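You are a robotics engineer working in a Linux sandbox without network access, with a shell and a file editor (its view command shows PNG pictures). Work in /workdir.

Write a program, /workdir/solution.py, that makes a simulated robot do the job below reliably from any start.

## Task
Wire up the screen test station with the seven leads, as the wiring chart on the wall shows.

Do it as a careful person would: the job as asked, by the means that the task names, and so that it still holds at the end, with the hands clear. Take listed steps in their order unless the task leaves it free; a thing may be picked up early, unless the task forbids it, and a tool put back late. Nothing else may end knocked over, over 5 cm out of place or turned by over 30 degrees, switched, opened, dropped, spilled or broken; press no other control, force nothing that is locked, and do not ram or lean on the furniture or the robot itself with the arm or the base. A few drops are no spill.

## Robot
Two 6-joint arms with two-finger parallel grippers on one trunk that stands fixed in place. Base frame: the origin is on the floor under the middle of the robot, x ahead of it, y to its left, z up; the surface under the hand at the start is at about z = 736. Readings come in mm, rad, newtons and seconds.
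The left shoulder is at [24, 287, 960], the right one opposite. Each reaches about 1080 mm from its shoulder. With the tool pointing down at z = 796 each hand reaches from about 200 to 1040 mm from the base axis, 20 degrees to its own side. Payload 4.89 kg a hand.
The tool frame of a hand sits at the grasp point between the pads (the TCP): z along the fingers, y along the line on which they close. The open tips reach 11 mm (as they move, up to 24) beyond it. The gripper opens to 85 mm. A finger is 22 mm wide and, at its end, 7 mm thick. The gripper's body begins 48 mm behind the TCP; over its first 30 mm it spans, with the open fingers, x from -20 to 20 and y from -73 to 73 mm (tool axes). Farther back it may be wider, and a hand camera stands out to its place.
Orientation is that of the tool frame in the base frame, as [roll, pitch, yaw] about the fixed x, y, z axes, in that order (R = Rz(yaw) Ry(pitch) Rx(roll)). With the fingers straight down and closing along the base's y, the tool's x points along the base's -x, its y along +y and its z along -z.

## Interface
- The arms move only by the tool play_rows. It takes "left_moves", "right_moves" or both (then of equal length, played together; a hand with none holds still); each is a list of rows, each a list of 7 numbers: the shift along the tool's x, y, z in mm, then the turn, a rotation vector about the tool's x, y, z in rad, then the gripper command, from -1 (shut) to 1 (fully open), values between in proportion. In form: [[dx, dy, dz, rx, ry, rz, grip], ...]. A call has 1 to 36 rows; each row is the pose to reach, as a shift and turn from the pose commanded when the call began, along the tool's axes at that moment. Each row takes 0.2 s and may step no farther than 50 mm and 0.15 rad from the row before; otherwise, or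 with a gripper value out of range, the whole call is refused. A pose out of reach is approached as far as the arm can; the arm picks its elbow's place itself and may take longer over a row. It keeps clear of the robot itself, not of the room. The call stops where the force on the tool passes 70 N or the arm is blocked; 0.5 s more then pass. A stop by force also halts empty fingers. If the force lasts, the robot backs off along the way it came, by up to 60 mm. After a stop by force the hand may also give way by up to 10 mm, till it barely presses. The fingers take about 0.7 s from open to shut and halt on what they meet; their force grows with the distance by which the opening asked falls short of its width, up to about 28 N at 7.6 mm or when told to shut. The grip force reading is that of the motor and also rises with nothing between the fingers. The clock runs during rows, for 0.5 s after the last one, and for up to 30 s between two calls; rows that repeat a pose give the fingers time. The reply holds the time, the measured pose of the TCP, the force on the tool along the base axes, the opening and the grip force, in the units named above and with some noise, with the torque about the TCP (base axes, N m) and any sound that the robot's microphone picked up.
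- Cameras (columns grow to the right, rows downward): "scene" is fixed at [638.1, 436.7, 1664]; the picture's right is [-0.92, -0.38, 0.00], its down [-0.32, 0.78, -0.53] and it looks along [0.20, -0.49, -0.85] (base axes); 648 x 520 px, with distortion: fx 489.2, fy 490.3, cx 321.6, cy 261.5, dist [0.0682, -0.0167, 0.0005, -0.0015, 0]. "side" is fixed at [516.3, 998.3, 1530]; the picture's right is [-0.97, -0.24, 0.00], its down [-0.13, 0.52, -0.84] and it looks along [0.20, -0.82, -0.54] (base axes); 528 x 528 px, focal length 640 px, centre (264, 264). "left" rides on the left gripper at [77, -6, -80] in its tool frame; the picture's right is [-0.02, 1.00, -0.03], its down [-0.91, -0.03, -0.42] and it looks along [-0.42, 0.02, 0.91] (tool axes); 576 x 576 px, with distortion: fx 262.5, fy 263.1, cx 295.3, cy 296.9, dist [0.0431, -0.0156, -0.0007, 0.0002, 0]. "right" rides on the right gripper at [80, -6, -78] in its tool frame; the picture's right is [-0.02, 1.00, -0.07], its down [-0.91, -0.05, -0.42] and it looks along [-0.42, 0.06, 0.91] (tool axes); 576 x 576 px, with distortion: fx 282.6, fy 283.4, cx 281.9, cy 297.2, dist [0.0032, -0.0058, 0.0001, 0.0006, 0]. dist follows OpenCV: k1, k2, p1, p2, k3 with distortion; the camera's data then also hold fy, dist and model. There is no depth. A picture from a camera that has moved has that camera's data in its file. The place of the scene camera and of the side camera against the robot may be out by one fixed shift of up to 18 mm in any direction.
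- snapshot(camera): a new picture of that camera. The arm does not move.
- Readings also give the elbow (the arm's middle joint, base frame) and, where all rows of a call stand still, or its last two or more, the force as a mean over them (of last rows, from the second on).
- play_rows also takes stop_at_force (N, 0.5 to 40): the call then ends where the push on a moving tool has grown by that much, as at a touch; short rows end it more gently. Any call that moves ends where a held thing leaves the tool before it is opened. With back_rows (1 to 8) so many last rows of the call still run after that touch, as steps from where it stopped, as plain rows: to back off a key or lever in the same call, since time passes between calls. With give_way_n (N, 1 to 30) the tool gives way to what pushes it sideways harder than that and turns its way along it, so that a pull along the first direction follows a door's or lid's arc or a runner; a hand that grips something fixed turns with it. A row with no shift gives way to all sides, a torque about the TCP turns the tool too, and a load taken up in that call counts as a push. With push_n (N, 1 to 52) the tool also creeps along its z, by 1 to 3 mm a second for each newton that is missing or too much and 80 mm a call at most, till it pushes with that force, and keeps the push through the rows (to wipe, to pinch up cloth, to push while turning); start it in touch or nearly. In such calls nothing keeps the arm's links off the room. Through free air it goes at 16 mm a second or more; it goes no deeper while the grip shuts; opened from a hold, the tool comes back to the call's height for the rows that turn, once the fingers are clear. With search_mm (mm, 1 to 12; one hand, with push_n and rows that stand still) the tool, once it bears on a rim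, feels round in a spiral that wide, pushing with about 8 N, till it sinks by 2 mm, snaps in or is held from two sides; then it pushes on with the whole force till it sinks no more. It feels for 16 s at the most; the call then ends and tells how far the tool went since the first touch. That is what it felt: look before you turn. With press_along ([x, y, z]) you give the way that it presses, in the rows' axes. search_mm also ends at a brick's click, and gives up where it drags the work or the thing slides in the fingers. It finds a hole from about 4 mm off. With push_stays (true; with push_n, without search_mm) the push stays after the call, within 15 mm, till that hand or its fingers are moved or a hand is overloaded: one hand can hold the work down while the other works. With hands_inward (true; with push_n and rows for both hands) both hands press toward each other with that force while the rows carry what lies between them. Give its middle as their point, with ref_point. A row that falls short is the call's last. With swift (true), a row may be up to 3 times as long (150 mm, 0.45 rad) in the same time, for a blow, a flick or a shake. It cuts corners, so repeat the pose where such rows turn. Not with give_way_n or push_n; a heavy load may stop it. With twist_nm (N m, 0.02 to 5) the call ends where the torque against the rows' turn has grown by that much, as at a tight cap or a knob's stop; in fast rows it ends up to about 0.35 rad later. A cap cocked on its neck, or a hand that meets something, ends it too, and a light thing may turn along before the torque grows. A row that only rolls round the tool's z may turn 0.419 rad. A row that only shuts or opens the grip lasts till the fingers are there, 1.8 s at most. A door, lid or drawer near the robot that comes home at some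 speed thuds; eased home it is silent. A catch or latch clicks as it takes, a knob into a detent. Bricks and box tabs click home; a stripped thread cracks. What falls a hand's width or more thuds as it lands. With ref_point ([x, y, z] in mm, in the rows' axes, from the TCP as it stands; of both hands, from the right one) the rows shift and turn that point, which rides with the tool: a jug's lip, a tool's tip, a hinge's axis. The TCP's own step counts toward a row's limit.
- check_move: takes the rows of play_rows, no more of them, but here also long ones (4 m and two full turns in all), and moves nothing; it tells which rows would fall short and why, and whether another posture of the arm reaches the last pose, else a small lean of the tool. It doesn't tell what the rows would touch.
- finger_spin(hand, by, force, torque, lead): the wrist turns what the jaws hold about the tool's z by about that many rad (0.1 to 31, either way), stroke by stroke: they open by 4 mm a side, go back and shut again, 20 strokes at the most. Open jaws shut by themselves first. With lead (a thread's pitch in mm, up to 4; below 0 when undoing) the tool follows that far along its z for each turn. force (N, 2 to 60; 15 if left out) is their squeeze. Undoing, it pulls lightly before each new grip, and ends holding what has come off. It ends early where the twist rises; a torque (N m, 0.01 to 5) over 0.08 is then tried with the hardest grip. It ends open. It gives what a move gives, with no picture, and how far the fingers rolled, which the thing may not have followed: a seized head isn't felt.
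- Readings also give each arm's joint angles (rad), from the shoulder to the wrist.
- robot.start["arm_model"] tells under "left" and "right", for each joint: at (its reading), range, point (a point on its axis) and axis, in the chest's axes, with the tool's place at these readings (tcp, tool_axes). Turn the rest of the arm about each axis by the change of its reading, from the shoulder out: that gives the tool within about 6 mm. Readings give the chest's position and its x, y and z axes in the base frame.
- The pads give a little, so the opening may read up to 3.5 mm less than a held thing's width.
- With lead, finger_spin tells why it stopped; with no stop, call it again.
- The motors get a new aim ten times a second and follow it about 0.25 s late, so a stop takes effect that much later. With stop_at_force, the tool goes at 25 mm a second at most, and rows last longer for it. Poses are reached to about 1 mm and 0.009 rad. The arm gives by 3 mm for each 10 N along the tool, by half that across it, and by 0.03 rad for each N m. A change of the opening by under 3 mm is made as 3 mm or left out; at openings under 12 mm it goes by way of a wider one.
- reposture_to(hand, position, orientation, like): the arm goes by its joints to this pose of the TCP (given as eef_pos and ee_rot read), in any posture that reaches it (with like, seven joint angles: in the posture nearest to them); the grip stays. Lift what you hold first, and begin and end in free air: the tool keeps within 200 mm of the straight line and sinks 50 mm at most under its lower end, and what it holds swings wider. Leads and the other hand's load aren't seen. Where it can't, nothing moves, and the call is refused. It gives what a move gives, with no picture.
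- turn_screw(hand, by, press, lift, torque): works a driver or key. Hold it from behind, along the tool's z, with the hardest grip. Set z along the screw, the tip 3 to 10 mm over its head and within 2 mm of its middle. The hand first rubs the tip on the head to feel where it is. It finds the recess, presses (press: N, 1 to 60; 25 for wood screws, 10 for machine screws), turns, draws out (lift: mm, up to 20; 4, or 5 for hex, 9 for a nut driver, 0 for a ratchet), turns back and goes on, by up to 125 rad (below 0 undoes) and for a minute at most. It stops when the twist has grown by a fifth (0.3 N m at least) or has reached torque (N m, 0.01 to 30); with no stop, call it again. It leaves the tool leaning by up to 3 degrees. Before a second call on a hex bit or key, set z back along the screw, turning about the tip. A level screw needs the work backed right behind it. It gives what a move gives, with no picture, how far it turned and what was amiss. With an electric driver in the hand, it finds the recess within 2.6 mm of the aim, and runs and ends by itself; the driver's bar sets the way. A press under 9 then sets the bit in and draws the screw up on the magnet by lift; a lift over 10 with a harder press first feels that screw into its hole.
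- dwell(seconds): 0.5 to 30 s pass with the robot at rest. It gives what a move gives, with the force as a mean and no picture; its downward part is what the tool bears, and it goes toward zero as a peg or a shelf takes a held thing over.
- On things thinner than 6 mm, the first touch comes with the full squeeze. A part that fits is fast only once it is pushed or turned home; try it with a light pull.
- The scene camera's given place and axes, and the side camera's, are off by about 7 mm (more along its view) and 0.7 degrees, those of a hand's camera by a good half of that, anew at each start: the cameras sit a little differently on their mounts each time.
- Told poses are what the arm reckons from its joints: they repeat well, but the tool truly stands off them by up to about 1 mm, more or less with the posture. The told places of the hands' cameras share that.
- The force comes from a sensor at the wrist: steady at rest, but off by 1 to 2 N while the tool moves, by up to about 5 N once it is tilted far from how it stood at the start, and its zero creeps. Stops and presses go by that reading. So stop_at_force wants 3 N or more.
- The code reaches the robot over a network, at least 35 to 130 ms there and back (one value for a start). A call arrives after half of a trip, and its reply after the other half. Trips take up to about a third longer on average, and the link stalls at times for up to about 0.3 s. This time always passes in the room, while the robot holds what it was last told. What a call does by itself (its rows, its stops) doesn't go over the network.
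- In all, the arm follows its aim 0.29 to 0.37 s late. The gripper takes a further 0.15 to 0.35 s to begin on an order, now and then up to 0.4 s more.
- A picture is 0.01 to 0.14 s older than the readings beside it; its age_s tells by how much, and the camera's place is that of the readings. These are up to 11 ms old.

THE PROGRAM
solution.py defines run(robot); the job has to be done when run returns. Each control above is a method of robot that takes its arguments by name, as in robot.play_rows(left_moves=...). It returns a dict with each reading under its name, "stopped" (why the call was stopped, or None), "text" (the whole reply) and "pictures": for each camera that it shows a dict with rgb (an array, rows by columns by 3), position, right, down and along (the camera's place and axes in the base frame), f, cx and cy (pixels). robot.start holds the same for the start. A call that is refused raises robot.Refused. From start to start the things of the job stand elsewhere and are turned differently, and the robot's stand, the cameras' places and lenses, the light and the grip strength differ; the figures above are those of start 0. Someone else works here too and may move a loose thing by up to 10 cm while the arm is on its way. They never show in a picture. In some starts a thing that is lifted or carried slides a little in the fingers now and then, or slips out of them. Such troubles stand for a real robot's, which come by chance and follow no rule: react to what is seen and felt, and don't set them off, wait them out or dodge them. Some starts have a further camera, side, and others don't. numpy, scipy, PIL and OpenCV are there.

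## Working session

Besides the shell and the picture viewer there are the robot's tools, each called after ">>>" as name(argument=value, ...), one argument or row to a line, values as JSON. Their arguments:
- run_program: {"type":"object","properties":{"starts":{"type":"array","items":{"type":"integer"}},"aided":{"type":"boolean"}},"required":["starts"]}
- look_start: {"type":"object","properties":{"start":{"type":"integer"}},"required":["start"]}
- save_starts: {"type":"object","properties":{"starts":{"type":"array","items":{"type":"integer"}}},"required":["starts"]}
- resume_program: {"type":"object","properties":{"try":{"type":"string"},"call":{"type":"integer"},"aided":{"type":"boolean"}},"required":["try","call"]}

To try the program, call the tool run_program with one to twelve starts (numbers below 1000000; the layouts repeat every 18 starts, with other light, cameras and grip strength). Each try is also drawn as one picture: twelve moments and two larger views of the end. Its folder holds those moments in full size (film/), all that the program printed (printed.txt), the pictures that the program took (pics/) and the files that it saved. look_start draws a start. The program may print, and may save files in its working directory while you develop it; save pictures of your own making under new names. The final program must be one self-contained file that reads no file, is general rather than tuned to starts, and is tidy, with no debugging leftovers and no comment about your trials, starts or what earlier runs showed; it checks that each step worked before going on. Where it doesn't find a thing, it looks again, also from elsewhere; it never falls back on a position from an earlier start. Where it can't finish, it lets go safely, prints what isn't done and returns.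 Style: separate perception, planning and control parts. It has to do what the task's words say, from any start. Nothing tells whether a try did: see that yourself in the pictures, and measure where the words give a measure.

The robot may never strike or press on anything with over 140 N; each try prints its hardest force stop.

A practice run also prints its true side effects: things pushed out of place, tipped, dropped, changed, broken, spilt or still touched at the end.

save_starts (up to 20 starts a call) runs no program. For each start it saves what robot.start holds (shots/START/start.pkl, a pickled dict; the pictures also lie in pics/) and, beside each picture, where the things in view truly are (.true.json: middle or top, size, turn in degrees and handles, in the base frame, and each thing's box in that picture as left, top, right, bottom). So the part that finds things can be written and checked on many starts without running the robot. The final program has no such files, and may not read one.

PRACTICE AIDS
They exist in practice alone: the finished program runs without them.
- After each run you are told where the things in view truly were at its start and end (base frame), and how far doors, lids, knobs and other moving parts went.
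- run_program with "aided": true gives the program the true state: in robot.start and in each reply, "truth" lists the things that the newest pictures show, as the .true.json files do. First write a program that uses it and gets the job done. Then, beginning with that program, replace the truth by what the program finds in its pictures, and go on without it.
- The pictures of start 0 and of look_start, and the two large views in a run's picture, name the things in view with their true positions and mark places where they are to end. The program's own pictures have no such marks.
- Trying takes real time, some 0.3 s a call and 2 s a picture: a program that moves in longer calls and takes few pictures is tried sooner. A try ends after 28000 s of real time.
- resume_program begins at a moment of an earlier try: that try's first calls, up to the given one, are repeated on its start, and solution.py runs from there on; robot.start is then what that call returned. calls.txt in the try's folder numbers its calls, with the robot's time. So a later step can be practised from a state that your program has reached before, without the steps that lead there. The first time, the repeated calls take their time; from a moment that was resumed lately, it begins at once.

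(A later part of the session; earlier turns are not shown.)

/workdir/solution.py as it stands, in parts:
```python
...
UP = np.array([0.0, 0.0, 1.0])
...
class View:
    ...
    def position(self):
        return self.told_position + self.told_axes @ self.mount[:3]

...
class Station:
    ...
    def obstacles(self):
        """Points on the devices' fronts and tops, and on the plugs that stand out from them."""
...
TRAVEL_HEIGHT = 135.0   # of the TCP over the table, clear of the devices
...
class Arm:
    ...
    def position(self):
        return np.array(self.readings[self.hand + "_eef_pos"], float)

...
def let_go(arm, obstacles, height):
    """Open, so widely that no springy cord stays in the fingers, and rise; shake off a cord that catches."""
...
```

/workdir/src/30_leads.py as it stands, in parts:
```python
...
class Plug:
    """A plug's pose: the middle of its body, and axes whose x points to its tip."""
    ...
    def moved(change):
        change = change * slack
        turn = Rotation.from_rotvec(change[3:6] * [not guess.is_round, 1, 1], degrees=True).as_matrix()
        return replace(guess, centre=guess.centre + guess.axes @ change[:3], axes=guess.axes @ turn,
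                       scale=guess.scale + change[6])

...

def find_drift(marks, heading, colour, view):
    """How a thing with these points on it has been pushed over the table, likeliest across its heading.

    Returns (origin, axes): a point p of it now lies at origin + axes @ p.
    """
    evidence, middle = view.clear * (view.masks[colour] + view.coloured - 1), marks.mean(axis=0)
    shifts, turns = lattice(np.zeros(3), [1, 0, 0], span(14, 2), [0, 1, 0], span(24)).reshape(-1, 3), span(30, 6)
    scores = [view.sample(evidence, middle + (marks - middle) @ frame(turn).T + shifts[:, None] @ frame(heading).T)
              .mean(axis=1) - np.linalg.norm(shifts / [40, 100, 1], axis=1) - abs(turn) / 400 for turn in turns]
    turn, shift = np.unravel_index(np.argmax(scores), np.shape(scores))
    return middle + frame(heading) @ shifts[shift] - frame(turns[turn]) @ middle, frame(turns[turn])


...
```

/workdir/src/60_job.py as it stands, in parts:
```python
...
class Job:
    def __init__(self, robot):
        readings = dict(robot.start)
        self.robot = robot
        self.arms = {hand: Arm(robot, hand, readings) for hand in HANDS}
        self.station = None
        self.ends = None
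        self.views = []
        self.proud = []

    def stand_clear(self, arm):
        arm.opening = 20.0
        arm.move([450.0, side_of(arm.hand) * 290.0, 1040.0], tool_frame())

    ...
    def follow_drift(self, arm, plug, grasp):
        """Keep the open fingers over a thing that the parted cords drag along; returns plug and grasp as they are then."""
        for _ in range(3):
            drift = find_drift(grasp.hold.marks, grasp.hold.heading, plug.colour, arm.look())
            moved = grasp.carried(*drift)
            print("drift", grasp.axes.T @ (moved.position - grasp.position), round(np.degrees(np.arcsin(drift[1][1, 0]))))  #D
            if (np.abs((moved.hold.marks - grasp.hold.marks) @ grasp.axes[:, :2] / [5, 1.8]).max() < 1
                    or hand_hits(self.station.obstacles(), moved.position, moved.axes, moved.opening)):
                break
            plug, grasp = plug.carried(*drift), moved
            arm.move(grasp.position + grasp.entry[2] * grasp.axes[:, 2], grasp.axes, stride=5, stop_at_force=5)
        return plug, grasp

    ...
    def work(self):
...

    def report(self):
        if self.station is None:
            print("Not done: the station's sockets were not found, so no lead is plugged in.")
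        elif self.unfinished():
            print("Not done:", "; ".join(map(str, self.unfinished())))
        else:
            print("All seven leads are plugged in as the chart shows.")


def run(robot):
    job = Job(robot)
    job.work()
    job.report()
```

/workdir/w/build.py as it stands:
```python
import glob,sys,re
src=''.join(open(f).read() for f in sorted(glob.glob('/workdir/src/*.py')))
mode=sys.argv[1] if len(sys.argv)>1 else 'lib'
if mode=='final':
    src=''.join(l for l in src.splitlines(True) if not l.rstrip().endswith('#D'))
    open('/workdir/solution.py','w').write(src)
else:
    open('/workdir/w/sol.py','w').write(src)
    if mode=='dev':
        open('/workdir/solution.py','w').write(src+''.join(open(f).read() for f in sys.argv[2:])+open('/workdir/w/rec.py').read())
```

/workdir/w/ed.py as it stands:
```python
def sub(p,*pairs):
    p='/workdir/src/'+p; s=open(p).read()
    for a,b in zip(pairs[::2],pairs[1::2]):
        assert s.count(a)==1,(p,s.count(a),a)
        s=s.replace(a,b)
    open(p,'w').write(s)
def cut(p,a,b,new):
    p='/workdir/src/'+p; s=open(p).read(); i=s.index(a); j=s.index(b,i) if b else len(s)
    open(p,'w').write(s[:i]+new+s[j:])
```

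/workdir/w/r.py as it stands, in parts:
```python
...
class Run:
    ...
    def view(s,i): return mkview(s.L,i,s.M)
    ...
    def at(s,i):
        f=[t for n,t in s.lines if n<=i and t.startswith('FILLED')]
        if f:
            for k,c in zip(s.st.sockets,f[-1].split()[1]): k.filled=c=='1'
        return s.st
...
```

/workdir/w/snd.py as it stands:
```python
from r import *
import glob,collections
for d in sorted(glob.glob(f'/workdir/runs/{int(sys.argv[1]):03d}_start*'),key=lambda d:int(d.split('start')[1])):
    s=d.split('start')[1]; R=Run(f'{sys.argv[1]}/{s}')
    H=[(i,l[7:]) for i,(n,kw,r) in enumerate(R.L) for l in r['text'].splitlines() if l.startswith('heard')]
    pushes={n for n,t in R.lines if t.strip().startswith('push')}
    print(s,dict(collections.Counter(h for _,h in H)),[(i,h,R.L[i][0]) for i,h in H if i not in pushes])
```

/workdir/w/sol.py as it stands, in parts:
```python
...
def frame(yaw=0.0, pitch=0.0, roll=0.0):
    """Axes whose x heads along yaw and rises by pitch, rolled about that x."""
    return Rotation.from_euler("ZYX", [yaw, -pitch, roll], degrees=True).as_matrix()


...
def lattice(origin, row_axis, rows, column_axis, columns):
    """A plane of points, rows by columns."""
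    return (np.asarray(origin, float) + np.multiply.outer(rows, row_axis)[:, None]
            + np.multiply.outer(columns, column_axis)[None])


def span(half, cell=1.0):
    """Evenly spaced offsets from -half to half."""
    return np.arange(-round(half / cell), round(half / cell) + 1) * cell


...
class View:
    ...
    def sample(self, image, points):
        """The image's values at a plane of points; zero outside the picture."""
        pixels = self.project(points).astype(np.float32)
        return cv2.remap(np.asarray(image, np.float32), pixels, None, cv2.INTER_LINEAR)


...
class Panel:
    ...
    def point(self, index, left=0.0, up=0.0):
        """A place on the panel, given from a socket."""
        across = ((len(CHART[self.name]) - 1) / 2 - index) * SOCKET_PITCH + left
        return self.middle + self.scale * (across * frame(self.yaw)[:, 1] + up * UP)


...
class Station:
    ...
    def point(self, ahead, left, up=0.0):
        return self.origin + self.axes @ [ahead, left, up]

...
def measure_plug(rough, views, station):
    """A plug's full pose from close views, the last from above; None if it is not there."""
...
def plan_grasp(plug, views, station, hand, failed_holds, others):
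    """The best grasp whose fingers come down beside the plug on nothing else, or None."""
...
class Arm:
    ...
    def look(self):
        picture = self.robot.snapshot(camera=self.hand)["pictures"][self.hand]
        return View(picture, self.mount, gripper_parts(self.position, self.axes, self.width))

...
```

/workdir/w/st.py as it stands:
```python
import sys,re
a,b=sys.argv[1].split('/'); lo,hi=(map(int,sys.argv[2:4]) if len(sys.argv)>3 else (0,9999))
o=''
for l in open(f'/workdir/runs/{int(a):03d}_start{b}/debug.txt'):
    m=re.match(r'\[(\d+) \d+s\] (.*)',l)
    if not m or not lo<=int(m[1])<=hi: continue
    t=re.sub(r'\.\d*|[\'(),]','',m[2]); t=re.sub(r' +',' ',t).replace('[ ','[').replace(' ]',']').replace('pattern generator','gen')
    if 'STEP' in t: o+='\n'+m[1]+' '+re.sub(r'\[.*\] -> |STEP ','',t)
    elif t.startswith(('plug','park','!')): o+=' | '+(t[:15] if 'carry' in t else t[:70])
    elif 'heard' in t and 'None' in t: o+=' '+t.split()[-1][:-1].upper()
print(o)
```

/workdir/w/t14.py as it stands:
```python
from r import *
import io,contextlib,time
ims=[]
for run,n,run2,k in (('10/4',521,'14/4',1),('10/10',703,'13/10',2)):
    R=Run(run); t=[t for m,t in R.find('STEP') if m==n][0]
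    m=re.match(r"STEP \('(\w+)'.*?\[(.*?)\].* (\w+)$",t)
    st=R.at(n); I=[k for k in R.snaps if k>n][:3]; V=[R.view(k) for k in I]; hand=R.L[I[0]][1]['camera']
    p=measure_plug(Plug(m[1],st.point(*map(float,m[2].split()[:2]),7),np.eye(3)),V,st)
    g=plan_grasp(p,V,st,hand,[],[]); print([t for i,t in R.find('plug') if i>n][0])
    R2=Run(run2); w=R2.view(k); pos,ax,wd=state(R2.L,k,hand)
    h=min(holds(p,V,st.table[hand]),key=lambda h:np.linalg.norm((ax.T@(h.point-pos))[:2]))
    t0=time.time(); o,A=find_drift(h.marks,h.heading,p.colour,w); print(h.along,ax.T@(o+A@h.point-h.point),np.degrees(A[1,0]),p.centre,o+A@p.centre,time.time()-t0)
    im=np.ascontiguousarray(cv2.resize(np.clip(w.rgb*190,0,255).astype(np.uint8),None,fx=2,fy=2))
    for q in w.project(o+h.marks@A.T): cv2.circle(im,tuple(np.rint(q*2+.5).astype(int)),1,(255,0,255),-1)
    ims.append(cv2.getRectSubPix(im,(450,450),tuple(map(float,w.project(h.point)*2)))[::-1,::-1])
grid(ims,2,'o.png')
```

View /workdir/w/o.png

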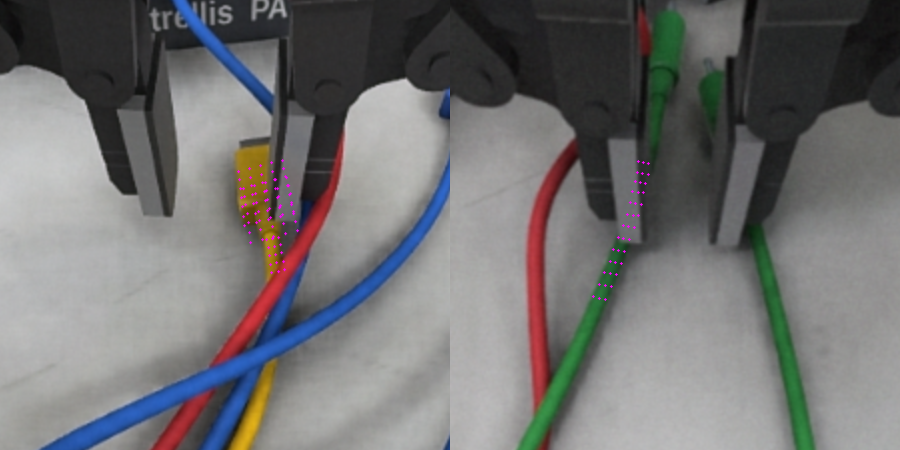

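```bash
cd /workdir/w && python3 - <<'E'
from ed import *
sub('30_leads.py','''def find_drift(marks, heading, colour, view):
    """How a thing with these points on it has been pushed over the table, likeliest across its heading.

    Returns (origin, axes): a point p of it now lies at origin + axes @ p.
    """''','''def find_drift(marks, heading, lengthwise, colour, view):
    """How a thing with these points on it has been pushed over the table: across its heading, and
    by at most lengthwise along it. Returns (origin, axes): its point p now lies at origin + axes @ p."""''',
'''    shifts, turns = lattice(np.zeros(3), [1, 0, 0], span(14, 2), [0, 1, 0], span(24)).reshape(-1, 3), span(30, 6)
    scores = [view.sample(evidence, middle + (marks - middle) @ frame(turn).T + shifts[:, None] @ frame(heading).T)
              .mean(axis=1) - np.linalg.norm(shifts / [40, 100, 1], axis=1) - abs(turn) / 400 for turn in turns]
    turn, shift = np.unravel_index(np.argmax(scores), np.shape(scores))
    return middle + frame(heading) @ shifts[shift] - frame(turns[turn]) @ middle, frame(turns[turn])
''','''    along, across, _ = frame(heading).T
    shifts, turns = lattice(np.zeros(3), along, span(lengthwise), across, span(24)).reshape(-1, 3), span(30, 5)
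    scores = [view.sample(evidence, middle + (marks - middle) @ frame(turn).T + shifts[:, None]).mean(axis=1)
              - np.linalg.norm(shifts, axis=1) / 100 - abs(turn) / 300 for turn in turns]
    turn, shift = np.unravel_index(np.argmax(scores), np.shape(scores))
    return middle + shifts[shift] - frame(turns[turn]) @ middle, frame(turns[turn])
''')
sub('60_job.py','''            drift = find_drift(grasp.hold.marks, grasp.hold.heading, plug.colour, arm.look())
''','''            hold = grasp.hold
            drift = find_drift(hold.marks, hold.heading, 0 if hold.on_cord else 16, plug.colour, arm.look())
''','(moved.hold.marks - grasp.hold.marks)','(moved.hold.marks - hold.marks)')
E
python3 build.py; sed -i 's/h.heading,p.colour/h.heading,0 if h.on_cord else 16,p.colour/' t14.py; python3 t14.py | grep -v "^[gp]"
cat > t15.py <<'E'
# replan all grasps of a run: old choice -> new choice
from r import *
import time,io,contextlib,glob
for s in sys.argv[2:]:
  R=Run(sys.argv[1]+'/'+s); out=[]; T=[]
  for k,(n,t) in enumerate(R.lines):
    m=re.match(r"STEP \('(\w+)'.*?\[(.*?)\].* (\w+)$",t)
    if not m: continue
    nxt=list(itertools.takewhile(lambda x:not x[1].startswith('gaps'),R.lines[k+1:]))
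    pl=[x for _,x in nxt if x.startswith('plug')]; miss=any('missed' in x for _,x in nxt)
    old=re.search(r'hold (.*)',pl[0])[1].split() if pl else None
    if old and old[1]=='True' and float(old[2])<3: continue
    st=R.at(n); I=[k for k in R.snaps if k>n][:3]; V=[R.view(k) for k in I]; hand=R.L[I[0]][1]['camera']
    with contextlib.redirect_stdout(io.StringIO()) as f:
        t0=time.time(); p=measure_plug(Plug(m[1],st.point(*map(float,m[2].split()[:2]),7),np.eye(3)),V,st)
        g=p and plan_grasp(p,V,st,hand,[],[]); T.append(time.time()-t0)
    out.append('%d:%s%s>%s'%(n,old and old[0]+old[1][0]+old[2]+'dp'[old[3]!='None'],'!'*miss,g and '%d%s%.1f%s'%(g.hold.along,'FT'[int(g.firm)],g.cost,'dp'[g.entry is not None])))
  print(s,' '.join(out),np.max(T or [0]).round(1))
E
python3 t15.py 10 0 1 2 4 6 7 & python3 t15.py 10 8 9 10 11 12 13; wait
```

```text
-3 [-12.7 -11.    2.8] 4.993656219768747 [676.7  66.4 747.2] [686.3  52.7 747.2] 0.1092691421508789
-67.5 [-0.8 12.   0.1] -4.993656219768747 [ 786.9 -219.1  755.7] [ 790.7 -214.1  755.7] 0.002274751663208008
0 179:5F3.1d>-27F7.7d 208:5F3.1d>-10T6.7p 1.5
1 436:12F5.3p!>-3T9.5d 620:5F3.9p>-27F8.5p 766:11F5.8p!>-115F10.7p 794:8F4.5p>-99F10.3p 825:4F12.5p>13F8.9p 2.1
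2 87:7F3.5d>-43F8.1d 297:5F3.1d>-10F7.7p 562:6F4.1p>-35F8.7p 593:5F3.1d>-10T5.9d 671:6F3.3d>-10T4.6p 700:7F3.5d>-3T3.8p 818:6F3.3d>13F7.3d 0.9
4 236:8F3.7d>-43F8.1d 334:8F4.5p>-59F9.7d 446:8F6.9p>-51F11.5p 548:5F4.2p!>-51F9.1p 576:1T4.5p!>-3T2.0p 790:3F5.3p!>5F8.3p 817:0T3.5p!>-3T3.5p 844:10F4.1d>-67F8.7d 873:6F3.3d>-35F7.9d 1.7
6 231:5F3.9p>-10T6.1p 414:5F3.1d>-3T4.4p 697:None>-3T0.8p 719:None>-3T0.8p 741:None>-3T0.8p 763:None>-3T0.8p 785:None>-3T0.8p 807:None>-3T0.8p 829:0T4.4p!>-3T9.6p 856:11F5.8d!>-3T8.1p 881:12F5.2d>-3T8.1p 957:7F4.3p>-43F8.9p 988:3F4.0d>5F7.0d 1063:5F3.9p!>-27F8.5p 1119:2T10.0p>-10T6.0p 1.4
7 332:9F17.7p>-123F15.9p 363:5F3.8d>-35F7.9d 500:5F3.1d>-3T5.0p 575:5F3.1d>13F7.3d 660:0F3.8p!>-3F8.3p 685:5F3.9p!>-27F8.5p 712:6F4.1p!>-27F8.5p 740:7F4.3p!>-35F8.7p 835:5F3.1d>-3T0.8p 1.5
8 434:None>-3T0.8p 456:None>-3T0.8p 478:None>-3T0.8p 500:None>-3T0.8p 522:None>-3T0.8p 544:None>-3T0.8p 566:5F8.1d!>-6F11.4d 591:5F9.9d!>-3F11.0d 616:2F3.9d>-10T2.4d 742:10F4.1d>-3T4.5p 976:0T3.7p!>-3T3.7p 1.0
9  0
10 88:5F3.9p>-27F8.5p 703:10F4.9p!>-67F9.5p 731:7F4.3p!>-51F9.1p 759:2T3.1p>-10T3.1p 917:8F4.5p!>-51F9.1p 950:11F5.1p!>-75F9.7p 978:12F5.3p!>-83F9.9p 1010:13F5.5p!>-91F10.1p 1038:14F5.7p!>-83F9.9p 1066:12F9.3p!>-91F10.1p 1099:13F9.5p!>-91F10.1p 1127:14F9.7p!>-91F10.1p 1155:11F12.1p!>-99F10.3p 1189:14F13.7p!>-99F10.3p 1217:11F16.1p!>-91F10.1p 1250:10F11.9p!>-91F10.1p 1283:12F16.3p!>-99F10.3p 1311:13F16.5p>-99F10.3p 1342:0F3.0d>-3F6.0d 1371:5F3.1d>-3F6.8p 1.3
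11 312:0F3.8p>-3F8.3p 343:9F3.9d>-59F8.5d 372:8F4.5p!>13F8.4p 457:4F8.2p>13F10.6p 896:6F4.1p!>-35F8.7p 1192:1F4.2d>-3T0.0d 1221:1F3.4d>-6F6.4d 1250:8F4.5p!>-115F9.9d 1278:7F4.3p!>13F19.8p 1342:9F3.9d!>-10F16.4p 1368:6F4.1p!>-107F9.7d 1396:0F3.0d>-3F6.0d 1425:0F3.7d>-3T0.7d 1454:0F3.9p>-3F6.9p 1.8
12 189:8F4.5p>-3T6.6p 220:4F11.0d!>13F7.3d 245:4F20.1d!>-43F9.5p 270:6F7.7p!>-43F9.5p 298:4F25.6d!>-43F9.5p 323:5F3.8d>-27F8.5p 352:6F4.1p>13F7.3d 447:5F4.2p!>-10T4.4p 501:6F3.3d>-10T2.3p 536:8F3.7d>13F7.3d 566:8F4.5p>-51F9.1p 796:7F3.5d>13F8.1d 961:2T3.9p>-10T3.1p 1008:12F13.4d>-107F29.7p 1038:4F7.1p>13F9.4p 1113:14F4.9d>-3T6.9p 1143:6F4.2p>-35F8.8p 1174:13F5.5p>-91F10.1p 1205:0F3.0d>-3F6.0d 1303:9F4.7p!>-27F23.7p 1331:5F7.5p>-27F11.3p 1.7
13 299:9F4.7p>13F7.3d 421:6F4.0d>13F7.3d 1.4
```

```bash
cd /workdir/w && python3 - <<'E'
from ed import *
sub('60_job.py','        self.robot = robot\n','','''    def report(self):''','''    def withdraw(self):
        """Lay down whatever is held, and take the hands away."""
        for arm in self.arms.values():
            if self.station is not None:
                if arm.holding:
                    arm.shift((self.station.origin[2] + 28 - arm.position[2]) * UP, stride=5, stop_at_force=4)
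                let_go(arm, self.station.obstacles(), self.station.origin[2] + TRAVEL_HEIGHT)
            self.stand_clear(arm)

    def report(self):''','''    job.work()
''','''    try:
        job.work()
    except robot.Refused as refusal:
        print("Stopped, because the robot refused a call:", refusal)
        job.withdraw()
''')
E
python3 build.py dev && python3 -c "import ast;ast.parse(open('/workdir/solution.py').read())"; rm -rf ../runs/00[1-8]_*/log.pkl ../runs/00[1-9]_*/pics; du -sh ../runs
```

```text
4.6G	../runs
```

>>> run_program(
  starts=[11,14,15],
)

```text
start 11: the program ran to its end; ended at 4967 s after 2933 calls; force stops 0; side effects: none; picture: runs/015_start11/film.png
truly, at the start (base frame, mm): blue video lead middle [632.0, 283.0, 741.0]; blue plug middle [731.0, 365.0, 741.0], turned -81.0 degrees; blue plug middle [746.0, 303.0, 741.0], turned -38.0 degrees; red power lead middle [681.0, 219.0, 740.0]; red plug middle [779.0, 136.0, 741.0], turned -142.0 degrees; red plug middle [745.0, 122.0, 741.0], turned -127.0 degrees; yellow touch lead middle [587.0, 104.0, 738.0]; yellow plug middle [721.0, 98.0, 740.0], turned -97.0 degrees; yellow plug middle [671.0, 26.0, 740.0], turned -147.0 degrees; blue video lead middle [606.0, -85.0, 740.0]; blue plug middle [725.0, -3.0, 741.0], turned -67.0 degrees; blue plug middle [685.0, -59.0, 742.0], turned -28.0 degrees; red power lead middle [649.0, -134.0, 738.0]; red plug middle [747.0, -162.0, 742.0], turned -111.0 degrees; red plug middle [781.0, -135.0, 741.0], turned -104.0 degrees; green meter lead middle [568.0, -289.0, 742.0]
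truly, at the end (base frame, mm): blue video lead middle [722.0, 158.0, 749.0]; blue plug middle [825.0, 242.0, 773.0], turned -94.0 degrees; blue plug middle [708.0, 54.0, 745.0], turned -44.0 degrees; red power lead middle [794.0, 175.0, 765.0]; red plug middle [827.0, 280.0, 773.0], turned -89.0 degrees; red plug middle [818.0, 41.0, 773.0], turned -95.0 degrees; yellow touch lead middle [713.0, 128.0, 748.0]; yellow plug middle [823.0, 200.0, 772.0], turned -87.0 degrees; yellow plug middle [821.0, 117.0, 773.0], turned -93.0 degrees; blue video lead middle [699.0, -136.0, 757.0]; blue plug middle [815.0, -37.0, 773.0], turned -92.0 degrees; blue plug middle [808.0, -238.0, 773.0], turned -93.0 degrees; red power lead middle [740.0, -136.0, 759.0]; red plug middle [807.0, -277.0, 773.0], turned -95.0 degrees; red plug middle [817.0, 1.0, 773.0], turned -91.0 degrees; green meter lead middle [707.0, -217.0, 754.0]
low lead A in the driver A', 2.8)]
[324] ! STEP press yellow lead A in the driver A left
[330] ! stuck [-2.5 -0.9  0.4] [ 2.2  4.3 -0.1] 0.88
[347] ! pressed True [-1.1 -0.2 -1.5] 29 6.7
[363] ! doubts 0 [('yellow lead A in the driver A', 3.3)]
[423] ! doubts 0 [('yellow lead A in the driver A', 3.7)]
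[435] ! doubts 1 [('yellow lead A in the driver A', 3.4)]
[435] ! STEP press yellow lead A in the driver A left
[441] ! stuck [-2.8 -1.4  0.5] [4.1 4.2 0.2] 0.89
[472] ! pressed False [2.7 0.4 0.4] 60 7.2
[502] ! slid blue lead A in the pattern generator [-3.8 -0.5  1.7]
[548] ! no click blue [ 4.5 -0.2  0.2] 20
[564] ! doubts 0 [('blue lead A in the driver A', 3.5)]
[576] ! doubts 1 [('blue lead A in the driver A', 3.7)]
[576] ! STEP press blue lead A in the driver A left
[582] ! stuck [-4.   0.2  1.2] [ 0.4  0.5 -0. ] 0.94
[594] ! pressed True [ 0.1  0.3 -0.1] 13 6.7
[746] ! missed ('blue', 'A') 5 24.9
[748] ! caught [-2.  -0.3 -1. ] [762.9 108.7 782.2]
[797] ! no click red [ 3.4 -0.3 -5.4] 21
[813] ! doubts 0 [('red lead B in the pattern generator', 3.4)]
[825] ! doubts 1 [('red lead B in the pattern generator', 3.6)]
[825] ! STEP press red lead B in the pattern generator left
[831] ! stuck [-4.8  0.2  1.4] [-1.1 -1.1 -0. ] 0.87
[844] ! pressed True [0.4 0.3 0.1] 16 6.4
[890] ! no click red [ 3.8  1.2 -0.3] 19
[906] ! STEP press red lead B in the driver B right
[912] ! stuck [-3.  -1.1  0.3] [ 0.2 -0.   0. ] 0.93
[924] ! pressed True [ 1.1 -0.1  0.1] 14 6.7
[1112] ! no click green [4.3 0.2 0. ] 20
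[1128] ! STEP press green lead meter in the light meter right
[1134] ! stuck [-3.2  0.1  0.8] [ 0.2  0.4 -0. ] 0.88
[1147] ! pressed True [-0.  -0.4 -0.2] 19 6.7
[1610] ! doubts 0 [('yellow lead A in the driver A', 3.9)]
[1738] ! doubts 0 [('yellow lead A in the driver A', 3.8)]
[1779] ! doubts 0 [('yellow lead A in the driver A', 3.9)]
[1820] ! doubts 0 [('yellow lead A in the driver A', 4.0)]
[1890] ! doubts 0 [('yellow lead A in the driver A', 4.2)]
[1931] ! doubts 0 [('yellow lead A in the driver A', 3.9)]
[1972] ! doubts 0 [('yellow lead A in the driver A', 4.0)]
[2013] ! doubts 0 [('yellow lead A in the driver A', 3.8)]
[2054] ! doubts 0 [('yellow lead A in the driver A', 3.8)]
[2066] ! doubts 1 [('yellow lead A in the driver A', 3.8)]
[2066] ! STEP press yellow lead A in the driver A left
[2072] ! stuck [-3.3 -1.5  0.4] [5.  4.3 0.2] 0.87
[2102] ! pressed False [ 3.3 -0.1  0.1] 52 7.2
[2933] Not done: blue lead A in the pattern generator
real 6707 cpu 463

start 14: the program ran to its end; ended at 1647 s after 1120 calls; force stops 0; side effects: none; picture: runs/015_start14/film.png
truly, at the start (base frame, mm): blue video lead middle [544.0, 233.0, 748.0]; blue plug middle [665.0, 281.0, 751.0], turned -62.0 degrees; blue plug middle [659.0, 216.0, 751.0], turned -59.0 degrees; red power lead middle [646.0, 111.0, 748.0]; red plug middle [780.0, 171.0, 751.0], turned -68.0 degrees; red plug middle [737.0, 116.0, 751.0], turned -77.0 degrees; yellow touch lead middle [623.0, 3.0, 748.0]; yellow plug middle [748.0, 15.0, 750.0], turned -95.0 degrees; yellow plug middle [742.0, -30.0, 750.0], turned -99.0 degrees; blue video lead middle [612.0, -66.0, 748.0]; blue plug middle [730.0, -75.0, 751.0], turned -108.0 degrees; blue plug middle [730.0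, -118.0, 751.0], turned -109.0 degrees; red power lead middle [518.0, -97.0, 749.0]; red plug middle [622.0, -134.0, 752.0], turned -102.0 degrees; red plug middle [646.0, -117.0, 751.0], turned -95.0 degrees; green meter lead middle [619.0, -221.0, 748.0]
truly, at the end (base frame, mm): blue video lead middle [686.0, 121.0, 769.0]; blue plug middle [803.0, 201.0, 784.0], turned -91.0 degrees; blue plug middle [791.0, 42.0, 785.0], turned -94.0 degrees; red power lead middle [694.0, 137.0, 761.0]; red plug middle [807.0, 242.0, 784.0], turned -92.0 degrees; red plug middle [787.0, 3.0, 784.0], turned -95.0 degrees; yellow touch lead middle [677.0, 126.0, 762.0]; yellow plug middle [801.0, 161.0, 784.0], turned -95.0 degrees; yellow plug middle [794.0, 82.0, 784.0], turned -95.0 degrees; blue video lead middle [663.0, -157.0, 764.0]; blue plug middle [780.0, -77.0, 784.0], turned -95.0 degrees; blue plug middle [763.0, -276.0, 784.0], turned -95.0 degrees; red power lead middle [698.0, -170.0, 770.0]; red plug middle [759.0, -317.0, 784.0], turned -96.0 degrees; red plug middle [783.0, -38.0, 784.0], turned -92.0 degrees; green meter lead middle [658.0, -252.0, 766.0]
[165] ! no click red [ 3.7 -1.2 -0.1] 20
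[181] ! doubts 0 [('red lead A in the driver A', 2.4)]
[193] ! doubts 1 [('red lead A in the driver A', 2.7)]
[193] ! STEP press red lead A in the driver A left
[199] ! stuck [-3.1  1.3  1.2] [-0.1  0.7  0. ] 0.9
[212] ! pressed True [ 0.3  0.3 -0.2] 21 7.0
[259] ! no click yellow [ 3.4  0.  -0. ] 20
[275] ! doubts 0 [('yellow lead A in the driver A', 3.9)]
[287] ! doubts 1 [('yellow lead A in the driver A', 3.4)]
[287] ! STEP press yellow lead A in the driver A left
[293] ! stuck [-3.8 -0.5  1.1] [-0.1  1.4  0. ] 0.91
[306] ! pressed True [ 0.2 -0.   0.1] 13 6.6
[449] ! carry stopped row 3 (left hand): the force on the tool changed by as much [0.1 0.  0.1] 2.7
[450] ! carry stopped row 8 (left hand): the force on the tool changed by as much [ 2.9  1.2 -0.4] 2.7
[452] ! carry stopped row 3 (left hand): the force on the tool changed by as much [ 4.   1.9 -0.8] 2.7
[818] ! carry stopped row 4 (right hand): the held thing left the tool; the comma [ 0.5 -0.4  0.2] 0.0
[865] ! no click red [ 5.1 -0.2  0.6] 19
[881] ! doubts 0 [('red lead B in the pattern generator', 5.1)]
[893] ! doubts 1 [('red lead B in the pattern generator', 4.7)]
[893] ! STEP press red lead B in the pattern generator right
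[899] ! stuck [-4.9  0.1  0.5] [ 0.3  5.3 -0. ] 0.91
[912] ! pressed True [-1.3  0.  -0.3] 17 6.6
[965] ! no click red [ 3.4  0.8 -0.1] 20
[981] ! doubts 0 [('red lead B in the driver B', 3.0)]
[993] ! doubts 1 [('red lead B in the driver B', 2.9)]
[993] ! STEP press red lead B in the driver B right
[999] ! stuck [-3.1 -0.8  0.6] [ 0.   0.8 -0. ] 0.89
[1012] ! pressed True [ 0.2 -0.  -0.4] 17 6.6
[1120] ! steps 25
[1120] All seven leads are plugged in as the chart shows.
real 1822 cpu 120

start 15: the program ran to its end; ended at 1558 s after 976 calls; force stops 0; side effects: none; picture: runs/015_start15/film.png
truly, at the start (base frame, mm): blue video lead middle [550.0, 232.0, 737.0]; blue plug middle [617.0, 302.0, 740.0], turned -71.0 degrees; blue plug middle [698.0, 256.0, 740.0], turned -81.0 degrees; red power lead middle [647.0, 194.0, 737.0]; red plug middle [765.0, 250.0, 740.0], turned -73.0 degrees; red plug middle [769.0, 152.0, 740.0], turned -103.0 degrees; yellow touch lead middle [607.0, 100.0, 737.0]; yellow plug middle [748.0, 104.0, 739.0], turned -101.0 degrees; yellow plug middle [703.0, 79.0, 739.0], turned -74.0 degrees; blue video lead middle [667.0, 20.0, 737.0]; blue plug middle [792.0, 62.0, 740.0], turned -75.0 degrees; blue plug middle [782.0, -35.0, 740.0], turned -109.0 degrees; red power lead middle [617.0, -116.0, 738.0]; red plug middle [726.0, -54.0, 740.0], turned -70.0 degrees; red plug middle [739.0, -98.0, 740.0], turned -71.0 degrees; green meter lead middle [634.0, -232.0, 738.0]
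truly, at the end (base frame, mm): blue video lead middle [685.0, 215.0, 753.0]; blue plug middle [797.0, 296.0, 772.0], turned -87.0 degrees; blue plug middle [804.0, 134.0, 772.0], turned -87.0 degrees; red power lead middle [694.0, 209.0, 756.0]; red plug middle [795.0, 336.0, 772.0], turned -87.0 degrees; red plug middle [806.0, 96.0, 772.0], turned -88.0 degrees; yellow touch lead middle [680.0, 210.0, 754.0]; yellow plug middle [799.0, 257.0, 772.0], turned -87.0 degrees; yellow plug middle [802.0, 173.0, 772.0], turned -87.0 degrees; blue video lead middle [711.0, -69.0, 754.0]; blue plug middle [809.0, 18.0, 772.0], turned -87.0 degrees; blue plug middle [818.0, -182.0, 772.0], turned -89.0 degrees; red power lead middle [724.0, -73.0, 754.0]; red plug middle [807.0, 56.0, 772.0], turned -87.0 degrees; red plug middle [820.0, -222.0, 772.0], turned -90.0 degrees; green meter lead middle [712.0, -181.0, 752.0]
[645] ! no click red [ 3.8 -0.   0.2] 20
[661] ! doubts 0 [('red lead B in the pattern generator', 3.8)]
[673] ! doubts 1 [('red lead B in the pattern generator', 2.9)]
[673] ! STEP press red lead B in the pattern generator left
[679] ! stuck [-3.2  0.2  0.9] [ 0.6  1.1 -0. ] 0.91
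[692] ! pressed True [-0.1 -0.2 -0.2] 17 6.7
[761] ! missed ('yellow', 'B') 13 20.9
[790] ! rough ('yellow', 'B') -131.5 15.7 2.9
[840] ! no click yellow [ 4.3 -0.4 -0.9] 21
[856] ! doubts 0 [('yellow lead B in the pattern generator', 3.2)]
[868] ! doubts 1 [('yellow lead B in the pattern generator', 3.4)]
[868] ! STEP press yellow lead B in the pattern generator right
[874] ! stuck [-4.2 -0.7  1.3] [5.6 0.5 0. ] 0.85
[886] ! pressed True [ 0.  -0.2 -0.2] 14 6.7
[976] ! steps 21
[976] All seven leads are plugged in as the chart shows.
real 1821 cpu 104
```

```bash
cd /workdir/w; python3 st.py 15/11 | cut -c1-190; python3 snd.py 15; python3 r.py m 15/11 0 800 l
```

```text
85 red A driver A left | plug [-55 132 6] [-52 1 -0] 0 hold -3 True 0 None | ! no click red [3 -1 0] 21
130 ! press red lead A in the driver A left | ! stuck [-2 1 1] [0 1 -0] 0 | ! pressed True [2 0 0] 25 7
169 red A gen left | plug [-94 125 7] [-45 0 0] 0 hold -3 True 0 None | ! no click red [2 -0 0] 20 | ! doubts 0 [red lead A in the gen 2] | ! doubts 1 [red lead A in the gen 2]
227 ! press red lead A in the gen left | ! stuck [-3 -0 0] [0 5 -0] 0 | ! pressed True [0 0 -0] 18 6
264 yellow A driver A left | plug [-112 92 6] [-7 1 -3] 0 hold -6 True 1 [0 -20 -11] | ! no click yellow [2 0 -0] 19 | ! doubts 0 [yellow lead A in the driver A 3] | ! doubts 1 [yellow lead 
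324 ! press yellow lead A in the driver A left | ! stuck [-2 -0 0] [2 4 -0] 0 | ! pressed True [-1 -0 -1] 29 6 | ! doubts 0 [yellow lead A in the driver A 3]
375 yellow A gen left | plug [-150 17 6] [-90 2 0] 0 hold -3 True 0 [0 20 -11] | ! doubts 0 [yellow lead A in the driver A 3] | ! doubts 1 [yellow lead A in the driver A 3]
435 ! press yellow lead A in the driver A left | ! stuck [-2 -1 0] [4 4 0] 0 | ! pressed False [2 0 0] 60 7
488 blue A gen left | plug [-60 319 7] [70 -3 -2] 0 hold -6 True 2 None | ! slid blue lead A in the gen [-3 -0 1] | park [-90 62 3] 24 58 0 0
521 blue A driver A left | plug [-106 325 6] [83 0 13] 0 hold -3 True 0 None | ! no click blue [4 -0 0] 20 | ! doubts 0 [blue lead A in the driver A 3] | ! doubts 1 [blue lead A in the drive
576 ! press blue lead A in the driver A left | ! stuck [-4 0 1] [0 0 -0] 0 | ! pressed True [0 0 -0] 13 6
610 blue A gen left | plug [-94 92 12] [-12 3 71] 0 hold -51 False 9 [0 -18 -22] | park [-124 62 3] 24 29 0 -40
642 blue A gen left | plug [-93 92 11] [0 -0 75] 0 hold -59 False 9 [0 -20 -20] | park [-126 60 3] 23 32 0 -40
674 blue A gen left | plug [-114 85 12] [9 1 -105] 0 hold -59 False 8 None | park [-136 46 3] 23 33 0 40
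703 blue A gen left | plug [-120 76 13] [35 9 49] 0 hold -91 False 9 None | park [-112 30 3] 24 28 -10 -40
732 blue A gen left | plug [-80 108 13] [92 8 51] 0 hold 5 False 8 [0 28 -19] | ! missed blue A 5 24 | ! caught [-2 -0 -1] [762 108 782]
766 red B gen right | plug [-43 -137 7] [-14 0 -0] 0 hold -3 True 0 None | ! no click red [3 -0 -5] 21 | ! doubts 0 [red lead B in the gen 3] | ! doubts 1 [red lead B in the gen 3]
825 ! press red lead B in the gen left | ! stuck [-4 0 1] [-1 -1 -0] 0 | ! pressed True [0 0 0] 16 6
860 red B driver B right | plug [-78 -127 7] [-64 0 0] 0 hold -3 True 0 None | ! no click red [3 1 -0] 19
906 ! press red lead B in the driver B right | ! stuck [-3 -1 0] [0 -0 0] 0 | ! pressed True [1 -0 0] 14 6
940 yellow B gen right | plug [-65 -343 6] [-22 1 -0] 0 hold -3 True 0 None
985 yellow B driver B right | plug [-83 -377 5] [-54 1 5] 0 hold -3 True 0 None
1032 green meter gen right | plug [-149 -236 7] [14 0 0] 0 hold -3 True 0 None
1081 green meter light meter right | plug [-127 -267 7] [-20 -3 0] 0 hold -3 True 0 None | ! no click green [4 0 0] 20
1128 ! press green lead meter in the light meter right | ! stuck [-3 0 0] [0 0 -0] 0 | ! pressed True [-0 -0 -0] 19 6
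1163 blue B driver B right | plug [-101 -29 7] [40 0 3] 0 hold -3 True 0 None
1208 blue B gen right | plug [-104 2 6] [47 0 -0] 0 hold -3 True 0 None
1254 blue A gen left | plug [-66 92 10] [75 -1 39] 0 hold -91 False 9 None | park [-90 32 3] 24 33 -44 0
1283 blue A gen left | plug [-85 65 12] [54 5 43] 0 hold -91 False 9 None | park [-102 12 3] 24 30 -26 -40
1312 blue A gen left | plug [-58 80 13] [74 8 51] 0 hold -51 False 9 [0 -20 -18] | park [-90 14 3] 30 40 -54 -40
1346 blue A gen left | plug [-84 70 12] [64 3 42] 0 hold -10 False 7 None | park [-98 14 3] 24 30 -40 -40
1375 blue A gen left | plug [-97 68 12] [59 4 43] 0 hold -51 False 8 None | park [-110 12 3] 24 33 -34 -40
1404 blue A gen left | plug [-98 68 12] [60 3 41] 0 hold -43 False 8 [0 -20 -11] | park [-110 12 3] 24 33 -36 -40
1436 blue A gen left | plug [-100 60 10] [63 -1 37] 0 hold -10 False 6 None | park [-110 2 3] 24 36 -38 0
1465 blue A gen left | plug [-111 71 11] [59 3 42] 0 hold -91 False 9 None | park [-110 10 3] 32 41 -13 -40
1494 blue A gen left | plug [-60 77 12] [86 6 46] 0 hold -51 False 8 None | park [-90 10 3] 30 39 -61 -40
1523 blue A gen left | plug [-79 63 10] [72 -1 37] 0 hold -3 False 6 None | park [-106 8 3] 23 27 -47 0
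1552 blue A gen left | plug [-99 45 10] [51 -1 37] 0 hold -3 False 6 None | park [-104 -7 3] 23 36 -26 0
1581 blue A gen left | plug [-93 47 10] [54 -1 38] 0 hold -3 False 6 None | park [-110 -7 3] 24 32 -30 0 | ! doubts 0 [yellow lead A in the driver A 3]
1622 blue A gen left | plug [-96 46 10] [52 -1 37] 0 hold -3 False 6 None | park [-110 -5 3] 25 31 -27 0
1651 blue A gen left | plug [-97 44 10] [50 -1 37] 0 hold -3 False 6 None | park [-110 -9 3] 24 36 -26 0
1680 blue A gen left | plug [-95 44 10] [51 -1 37] 0 hold -3 False 6 None | park [-110 -9 3] 24 35 -26 0
1709 blue A gen left | plug [-97 44 10] [50 -0 37] 0 hold -3 False 6 None | park [-110 -9 3] 24 35 -26 0 | ! doubts 0 [yellow lead A in the driver A 3]
1750 blue A gen left | plug [-97 44 10] [49 -1 37] 0 hold -3 False 6 None | park [-110 -7 3] 26 34 -25 0 | ! doubts 0 [yellow lead A in the driver A 3]
1791 blue A gen left | plug [-97 43 10] [49 -1 37] 0 hold -3 False 6 None | park [-110 -7 3] 26 34 -25 0 | ! doubts 0 [yellow lead A in the driver A 4]
1832 blue A gen left | plug [-97 44 10] [50 -1 37] 0 hold -3 False 6 None | park [-110 -7 3] 26 34 -25 0
1861 blue A gen left | plug [-97 44 10] [49 -1 37] 0 hold -3 False 6 None | park [-104 -9 3] 23 35 -25 0 | ! doubts 0 [yellow lead A in the driver A 4]
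1902 blue A gen left | plug [-93 46 10] [53 -1 38] 0 hold -3 False 6 None | park [-110 -7 3] 26 33 -29 0 | ! doubts 0 [yellow lead A in the driver A 3]
1943 blue A gen left | plug [-97 44 10] [50 -1 37] 0 hold -3 False 6 None | park [-110 -7 3] 26 34 -25 0 | ! doubts 0 [yellow lead A in the driver A 4]
1984 blue A gen left | plug [-96 41 10] [47 -1 37] 0 hold -3 False 6 None | park [-110 -9 3] 26 34 -23 0 | ! doubts 0 [yellow lead A in the driver A 3]
2025 blue A gen left | plug [-97 44 10] [50 -1 37] 0 hold -3 False 6 None | park [-110 -9 3] 28 36 -25 0 | ! doubts 0 [yellow lead A in the driver A 3] | ! doubts 1 [yellow lead A in the dri
2066 ! press yellow lead A in the driver A left | ! stuck [-3 -1 0] [5 4 0] 0 | ! pressed False [3 -0 0] 52 7
2118 blue A gen left | plug [-96 54 10] [54 -1 37] 0 hold -3 False 6 None | park [-110 -9 3] 32 43 -29 0
2147 blue A gen left | plug [-97 49 10] [53 -1 38] 0 hold -3 False 6 None | park [-110 -9 3] 28 39 -28 0
2176 blue A gen left | plug [-97 49 10] [53 -1 37] 0 hold -3 False 6 None | park [-110 -9 3] 28 39 -29 0
2205 blue A gen left | plug [-94 44 10] [50 -1 37] 0 hold -3 False 6 None | park [-110 -9 3] 24 35 -25 0
2234 blue A gen left | plug [-97 48 10] [52 -1 37] 0 hold -3 False 6 None | park [-110 -9 3] 26 37 -28 0
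2263 blue A gen left | plug [-97 48 10] [52 -1 37] 0 hold -3 False 6 None | park [-110 -9 3] 26 37 -28 0
2292 blue A gen left | plug [-98 47 10] [51 -1 37] 0 hold -3 False 6 None | park [-110 -9 3] 26 37 -27 0
2321 blue A gen left | plug [-96 48 10] [53 -1 37] 0 hold -3 False 6 None | park [-110 -9 3] 26 37 -28 0
2350 blue A gen left | plug [-96 48 10] [53 -1 37] 0 hold -3 False 6 None | park [-110 -9 3] 26 37 -28 0
2379 blue A gen left | plug [-95 44 10] [49 -1 37] 0 hold -3 False 6 None | park [-110 -9 3] 24 35 -24 0
2408 blue A gen left | plug [-95 48 10] [53 -0 37] 0 hold -3 False 6 None | park [-110 -9 3] 26 37 -28 0
2437 blue A gen left | plug [-95 44 10] [49 -1 37] 0 hold -3 False 6 None | park [-110 -9 3] 24 35 -24 0
2466 blue A gen left | plug [-96 48 10] [52 -1 38] 0 hold -3 False 6 None | park [-110 -9 3] 26 37 -28 0
2495 blue A gen left | plug [-95 43 10] [49 -1 37] 0 hold -3 False 6 None | park [-110 -11 3] 24 35 -24 0
2524 blue A gen left | plug [-96 47 10] [51 -1 38] 0 hold -3 False 6 None | park [-110 -9 3] 26 35 -27 0
2553 blue A gen left | plug [-96 47 10] [52 -1 37] 0 hold -3 False 6 None | park [-110 -9 3] 26 37 -28 0
2582 blue A gen left | plug [-96 47 10] [52 -1 37] 0 hold -3 False 6 None | park [-110 -9 3] 26 37 -27 0
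2611 blue A gen left | plug [-96 47 10] [52 -1 37] 0 hold -3 False 6 None | park [-110 -9 3] 26 37 -27 0
2640 blue A gen left | plug [-96 47 10] [52 -1 37] 0 hold -3 False 6 None | park [-110 -9 3] 26 37 -27 0
2669 blue A gen left | plug [-96 46 10] [52 -1 37] 0 hold -3 False 6 None | park [-110 -9 3] 26 38 -27 0
2698 blue A gen left | plug [-95 43 10] [48 -1 37] 0 hold -3 False 6 None | park [-110 -11 3] 24 38 -24 0
2727 blue A gen left | plug [-92 66 10] [70 -0 38] 0 hold -10 False 6 None | park [-110 -9 3] 42 48 -45 0
2756 blue A gen left | plug [-115 69 11] [62 0 40] 0 hold -51 False 8 None | park [-140 14 3] 23 31 -38 -40
2785 blue A gen left | plug [-121 64 10] [57 -1 37] 0 hold -51 False 8 None | park [-136 8 3] 24 32 -32 0
2814 blue A gen left | plug [-118 63 10] [62 -2 37] 0 hold -10 False 7 None | park [-134 6 3] 24 32 -38 0
2843 blue A gen left | plug [-117 54 10] [55 -1 37] 0 hold -6 False 6 None | park [-126 -1 3] 25 36 -30 0
2872 blue A gen left | plug [-128 66 10] [53 -1 37] 0 hold -51 False 8 None | park [-138 10 3] 25 36 -29 0
2901 blue A gen left | plug [-116 99 10] [96 1 37] 0 hold -3 False 6 [0 -20 -18] | park [-142 16 3] 48 53 -71 0
11 {'snap': 13} []
14 {'snap': 14} []
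15 {'snap': 14} []
```

View /workdir/w/o.png

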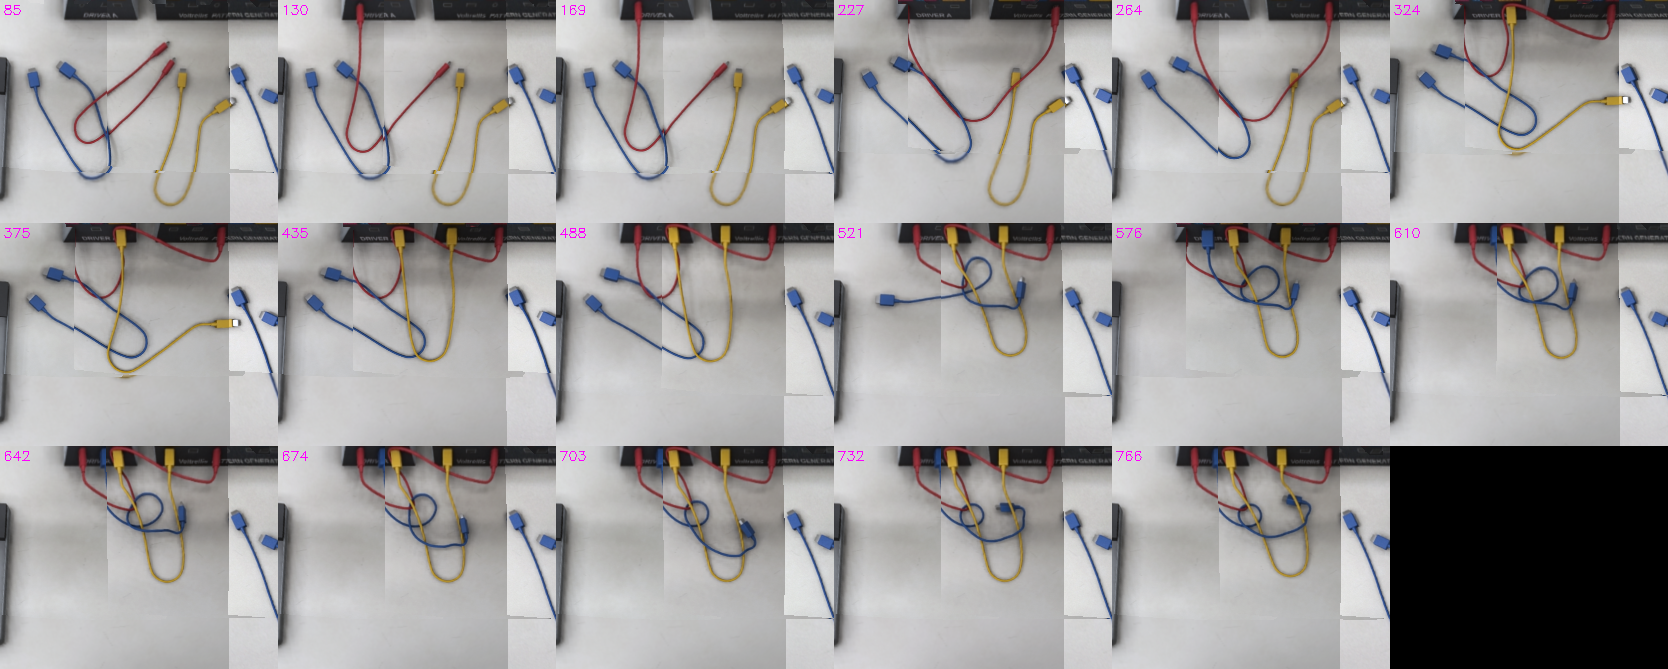

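```bash
cd /workdir/w && grep -n -E "^\[(2[6-9][0-9]|30[0-5]|48[89]|49[0-9]|50[0-9]) " ../runs/015_start11/debug.txt | cut -c1-220 | grep -v -E "survey|FILLED|gaps|order" | cut -d: -f2-; python3 r.py i 15/11 272 277 282 496 499 502
```

```text
[264 369s] STEP ('yellow', 'A') [-112.3   91.6    7. ] -> driver A left
[270 380s] guess 2 [(6.3, -4, 0.9)]
[270 380s] grasps False -3:14.8/3.7 -6:14.6/1.2 -10:16.4/1.7 5:28.8/7.8 13:25.3/8.1 -27:27.3/8.5 -35:13.6/8.7 -43:8.1/8.9 -51:8.3/9.1 -59:8.5/9.3 -67:8.7/9.5 -75:10.3/10.2 -83:28.1/16.3 -91:64.8/29.6 -99:103.7/38.6 -
[270 380s] plug [-112.5   92.8    6.3] [-7.2  1.4 -3.9] 0.9 hold -6.5 True 1.2 [  0.  -20.  -11.4]
[272 383s] settle yellow dz 0.23 [-7.1  1.9 -1.1] 0.963 0.88
[274 389s] parted [  0.  -20.  -11.4] [-0.4 -1.1 -0.1]
[275 389s] drift [0. 0. 0.] 0
[276 390s] down [-0.1 -0.1 -0. ] [-0.3 -0.5  0.2] opening 22.9/22.4
[277 392s] held [-6.1  0.  23.8] width 15.1/15.0 True
[281 404s] inhand [ 1.  -1.2 -0.2] 0.76 [-0.4 -1.   0.1] 0.71 15.1
[282 405s]    push [-13.1  -0.3  -0.3] [0. 0. 0.] 15.1 False
[283 406s]    push [-12.1   0.1   0.6] [ 0.3 -0.2  0.1] 15.1 False
[284 406s]    push [-10.3   0.2  -0.3] [-0.7 -0.4 -0.1] 14.8 False
[285 407s]    push [-9.  -0.4  0.5] [-0.5 -0.7  0.8] 14.8 False
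[286 408s]    push [-7.9 -0.1  0.4] [-2.2 -0.3  0.4] 14.8 False
[287 409s]    push [-6.8 -0.1  0.3] [-5.   0.5  1.2] 14.8 False
[288 410s]    push [-6.1 -0.3  0.4] [-6.6 -0.5  1.4] 14.8 False
[289 411s]    push [-5.4 -0.3  0.3] [-8.6  0.6  1.9] 14.8 False
[290 412s]    push [-4.3 -0.1  0.4] [-10.7   0.2   2.8] 14.8 False
[291 412s]    push [-3.9 -0.5  0.3] [-13.    0.1   2.5] 14.8 False
[292 413s]    push [-2.7 -0.6  0.2] [-14.7  -0.5   3.4] 14.8 False
[293 414s]    push [-2.5 -0.7  0.2] [-16.5  -0.1   3.6] 14.8 False
[294 415s]    push [-2.3 -0.7  0.1] [-19.3  -0.8   3.8] 14.8 False
[296 417s]    rest [-2.2 -0.6  0.2] [-2.9 -1.2 -0.6]
[296 417s] ! no click yellow [ 2.3  0.7 -0.1] 19
[488 680s] STEP ('blue', 'A') [-60.4 320.3   7. ] -> pattern generator left
[494 690s] guess 2 [(7.5, -3, 0.87)]
[494 690s] grasps False -3:9.5/99.0 -6:2.7/2.7 -10:3.8/3.3 5:10.5/99.0 13:10.8/99.0 -27:24.5/8.6 -35:30.0/8.7 -43:25.1/8.9 -51:22.9/9.2 -59:21.1/9.3 -67:19.9/10.5 -75:23.2/13.3 -83:26.6/14.5 -91:32.2/22.7 -99:25.8/20
[494 690s] plug [-60.  319.7   7.5] [70.5 -3.2 -2.7] 0.87 hold -6.5 True 2.7 None
[496 695s] settle blue dz 0.92 [70.9 -2.4 -0.3] 0.956 0.88
[497 698s] down [-0.2  0.   0.4] [-0.2 -0.6  1.1] opening 26.1/25.8
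[498 700s] held [-4.9 -0.4 26. ] width 18.8/18.4 True
[502 715s] inhand [ 0.4  0.2 -0.2] 0.92 [-3.3 -0.4  1.5] 0.79 18.8
[502 715s] ! slid blue lead A in the pattern generator [-3.8 -0.5  1.7]
[503 719s] park [-90.   62.9   3. ] 24.0 58.0 0 0.0
[505 724s]    >> stopped in row 13 (left hand): the force on the tool changed by as much as was asked; the commanded pose now lies on the row's line, as far along as the tool got [0.4 0.4 1.1] None
```

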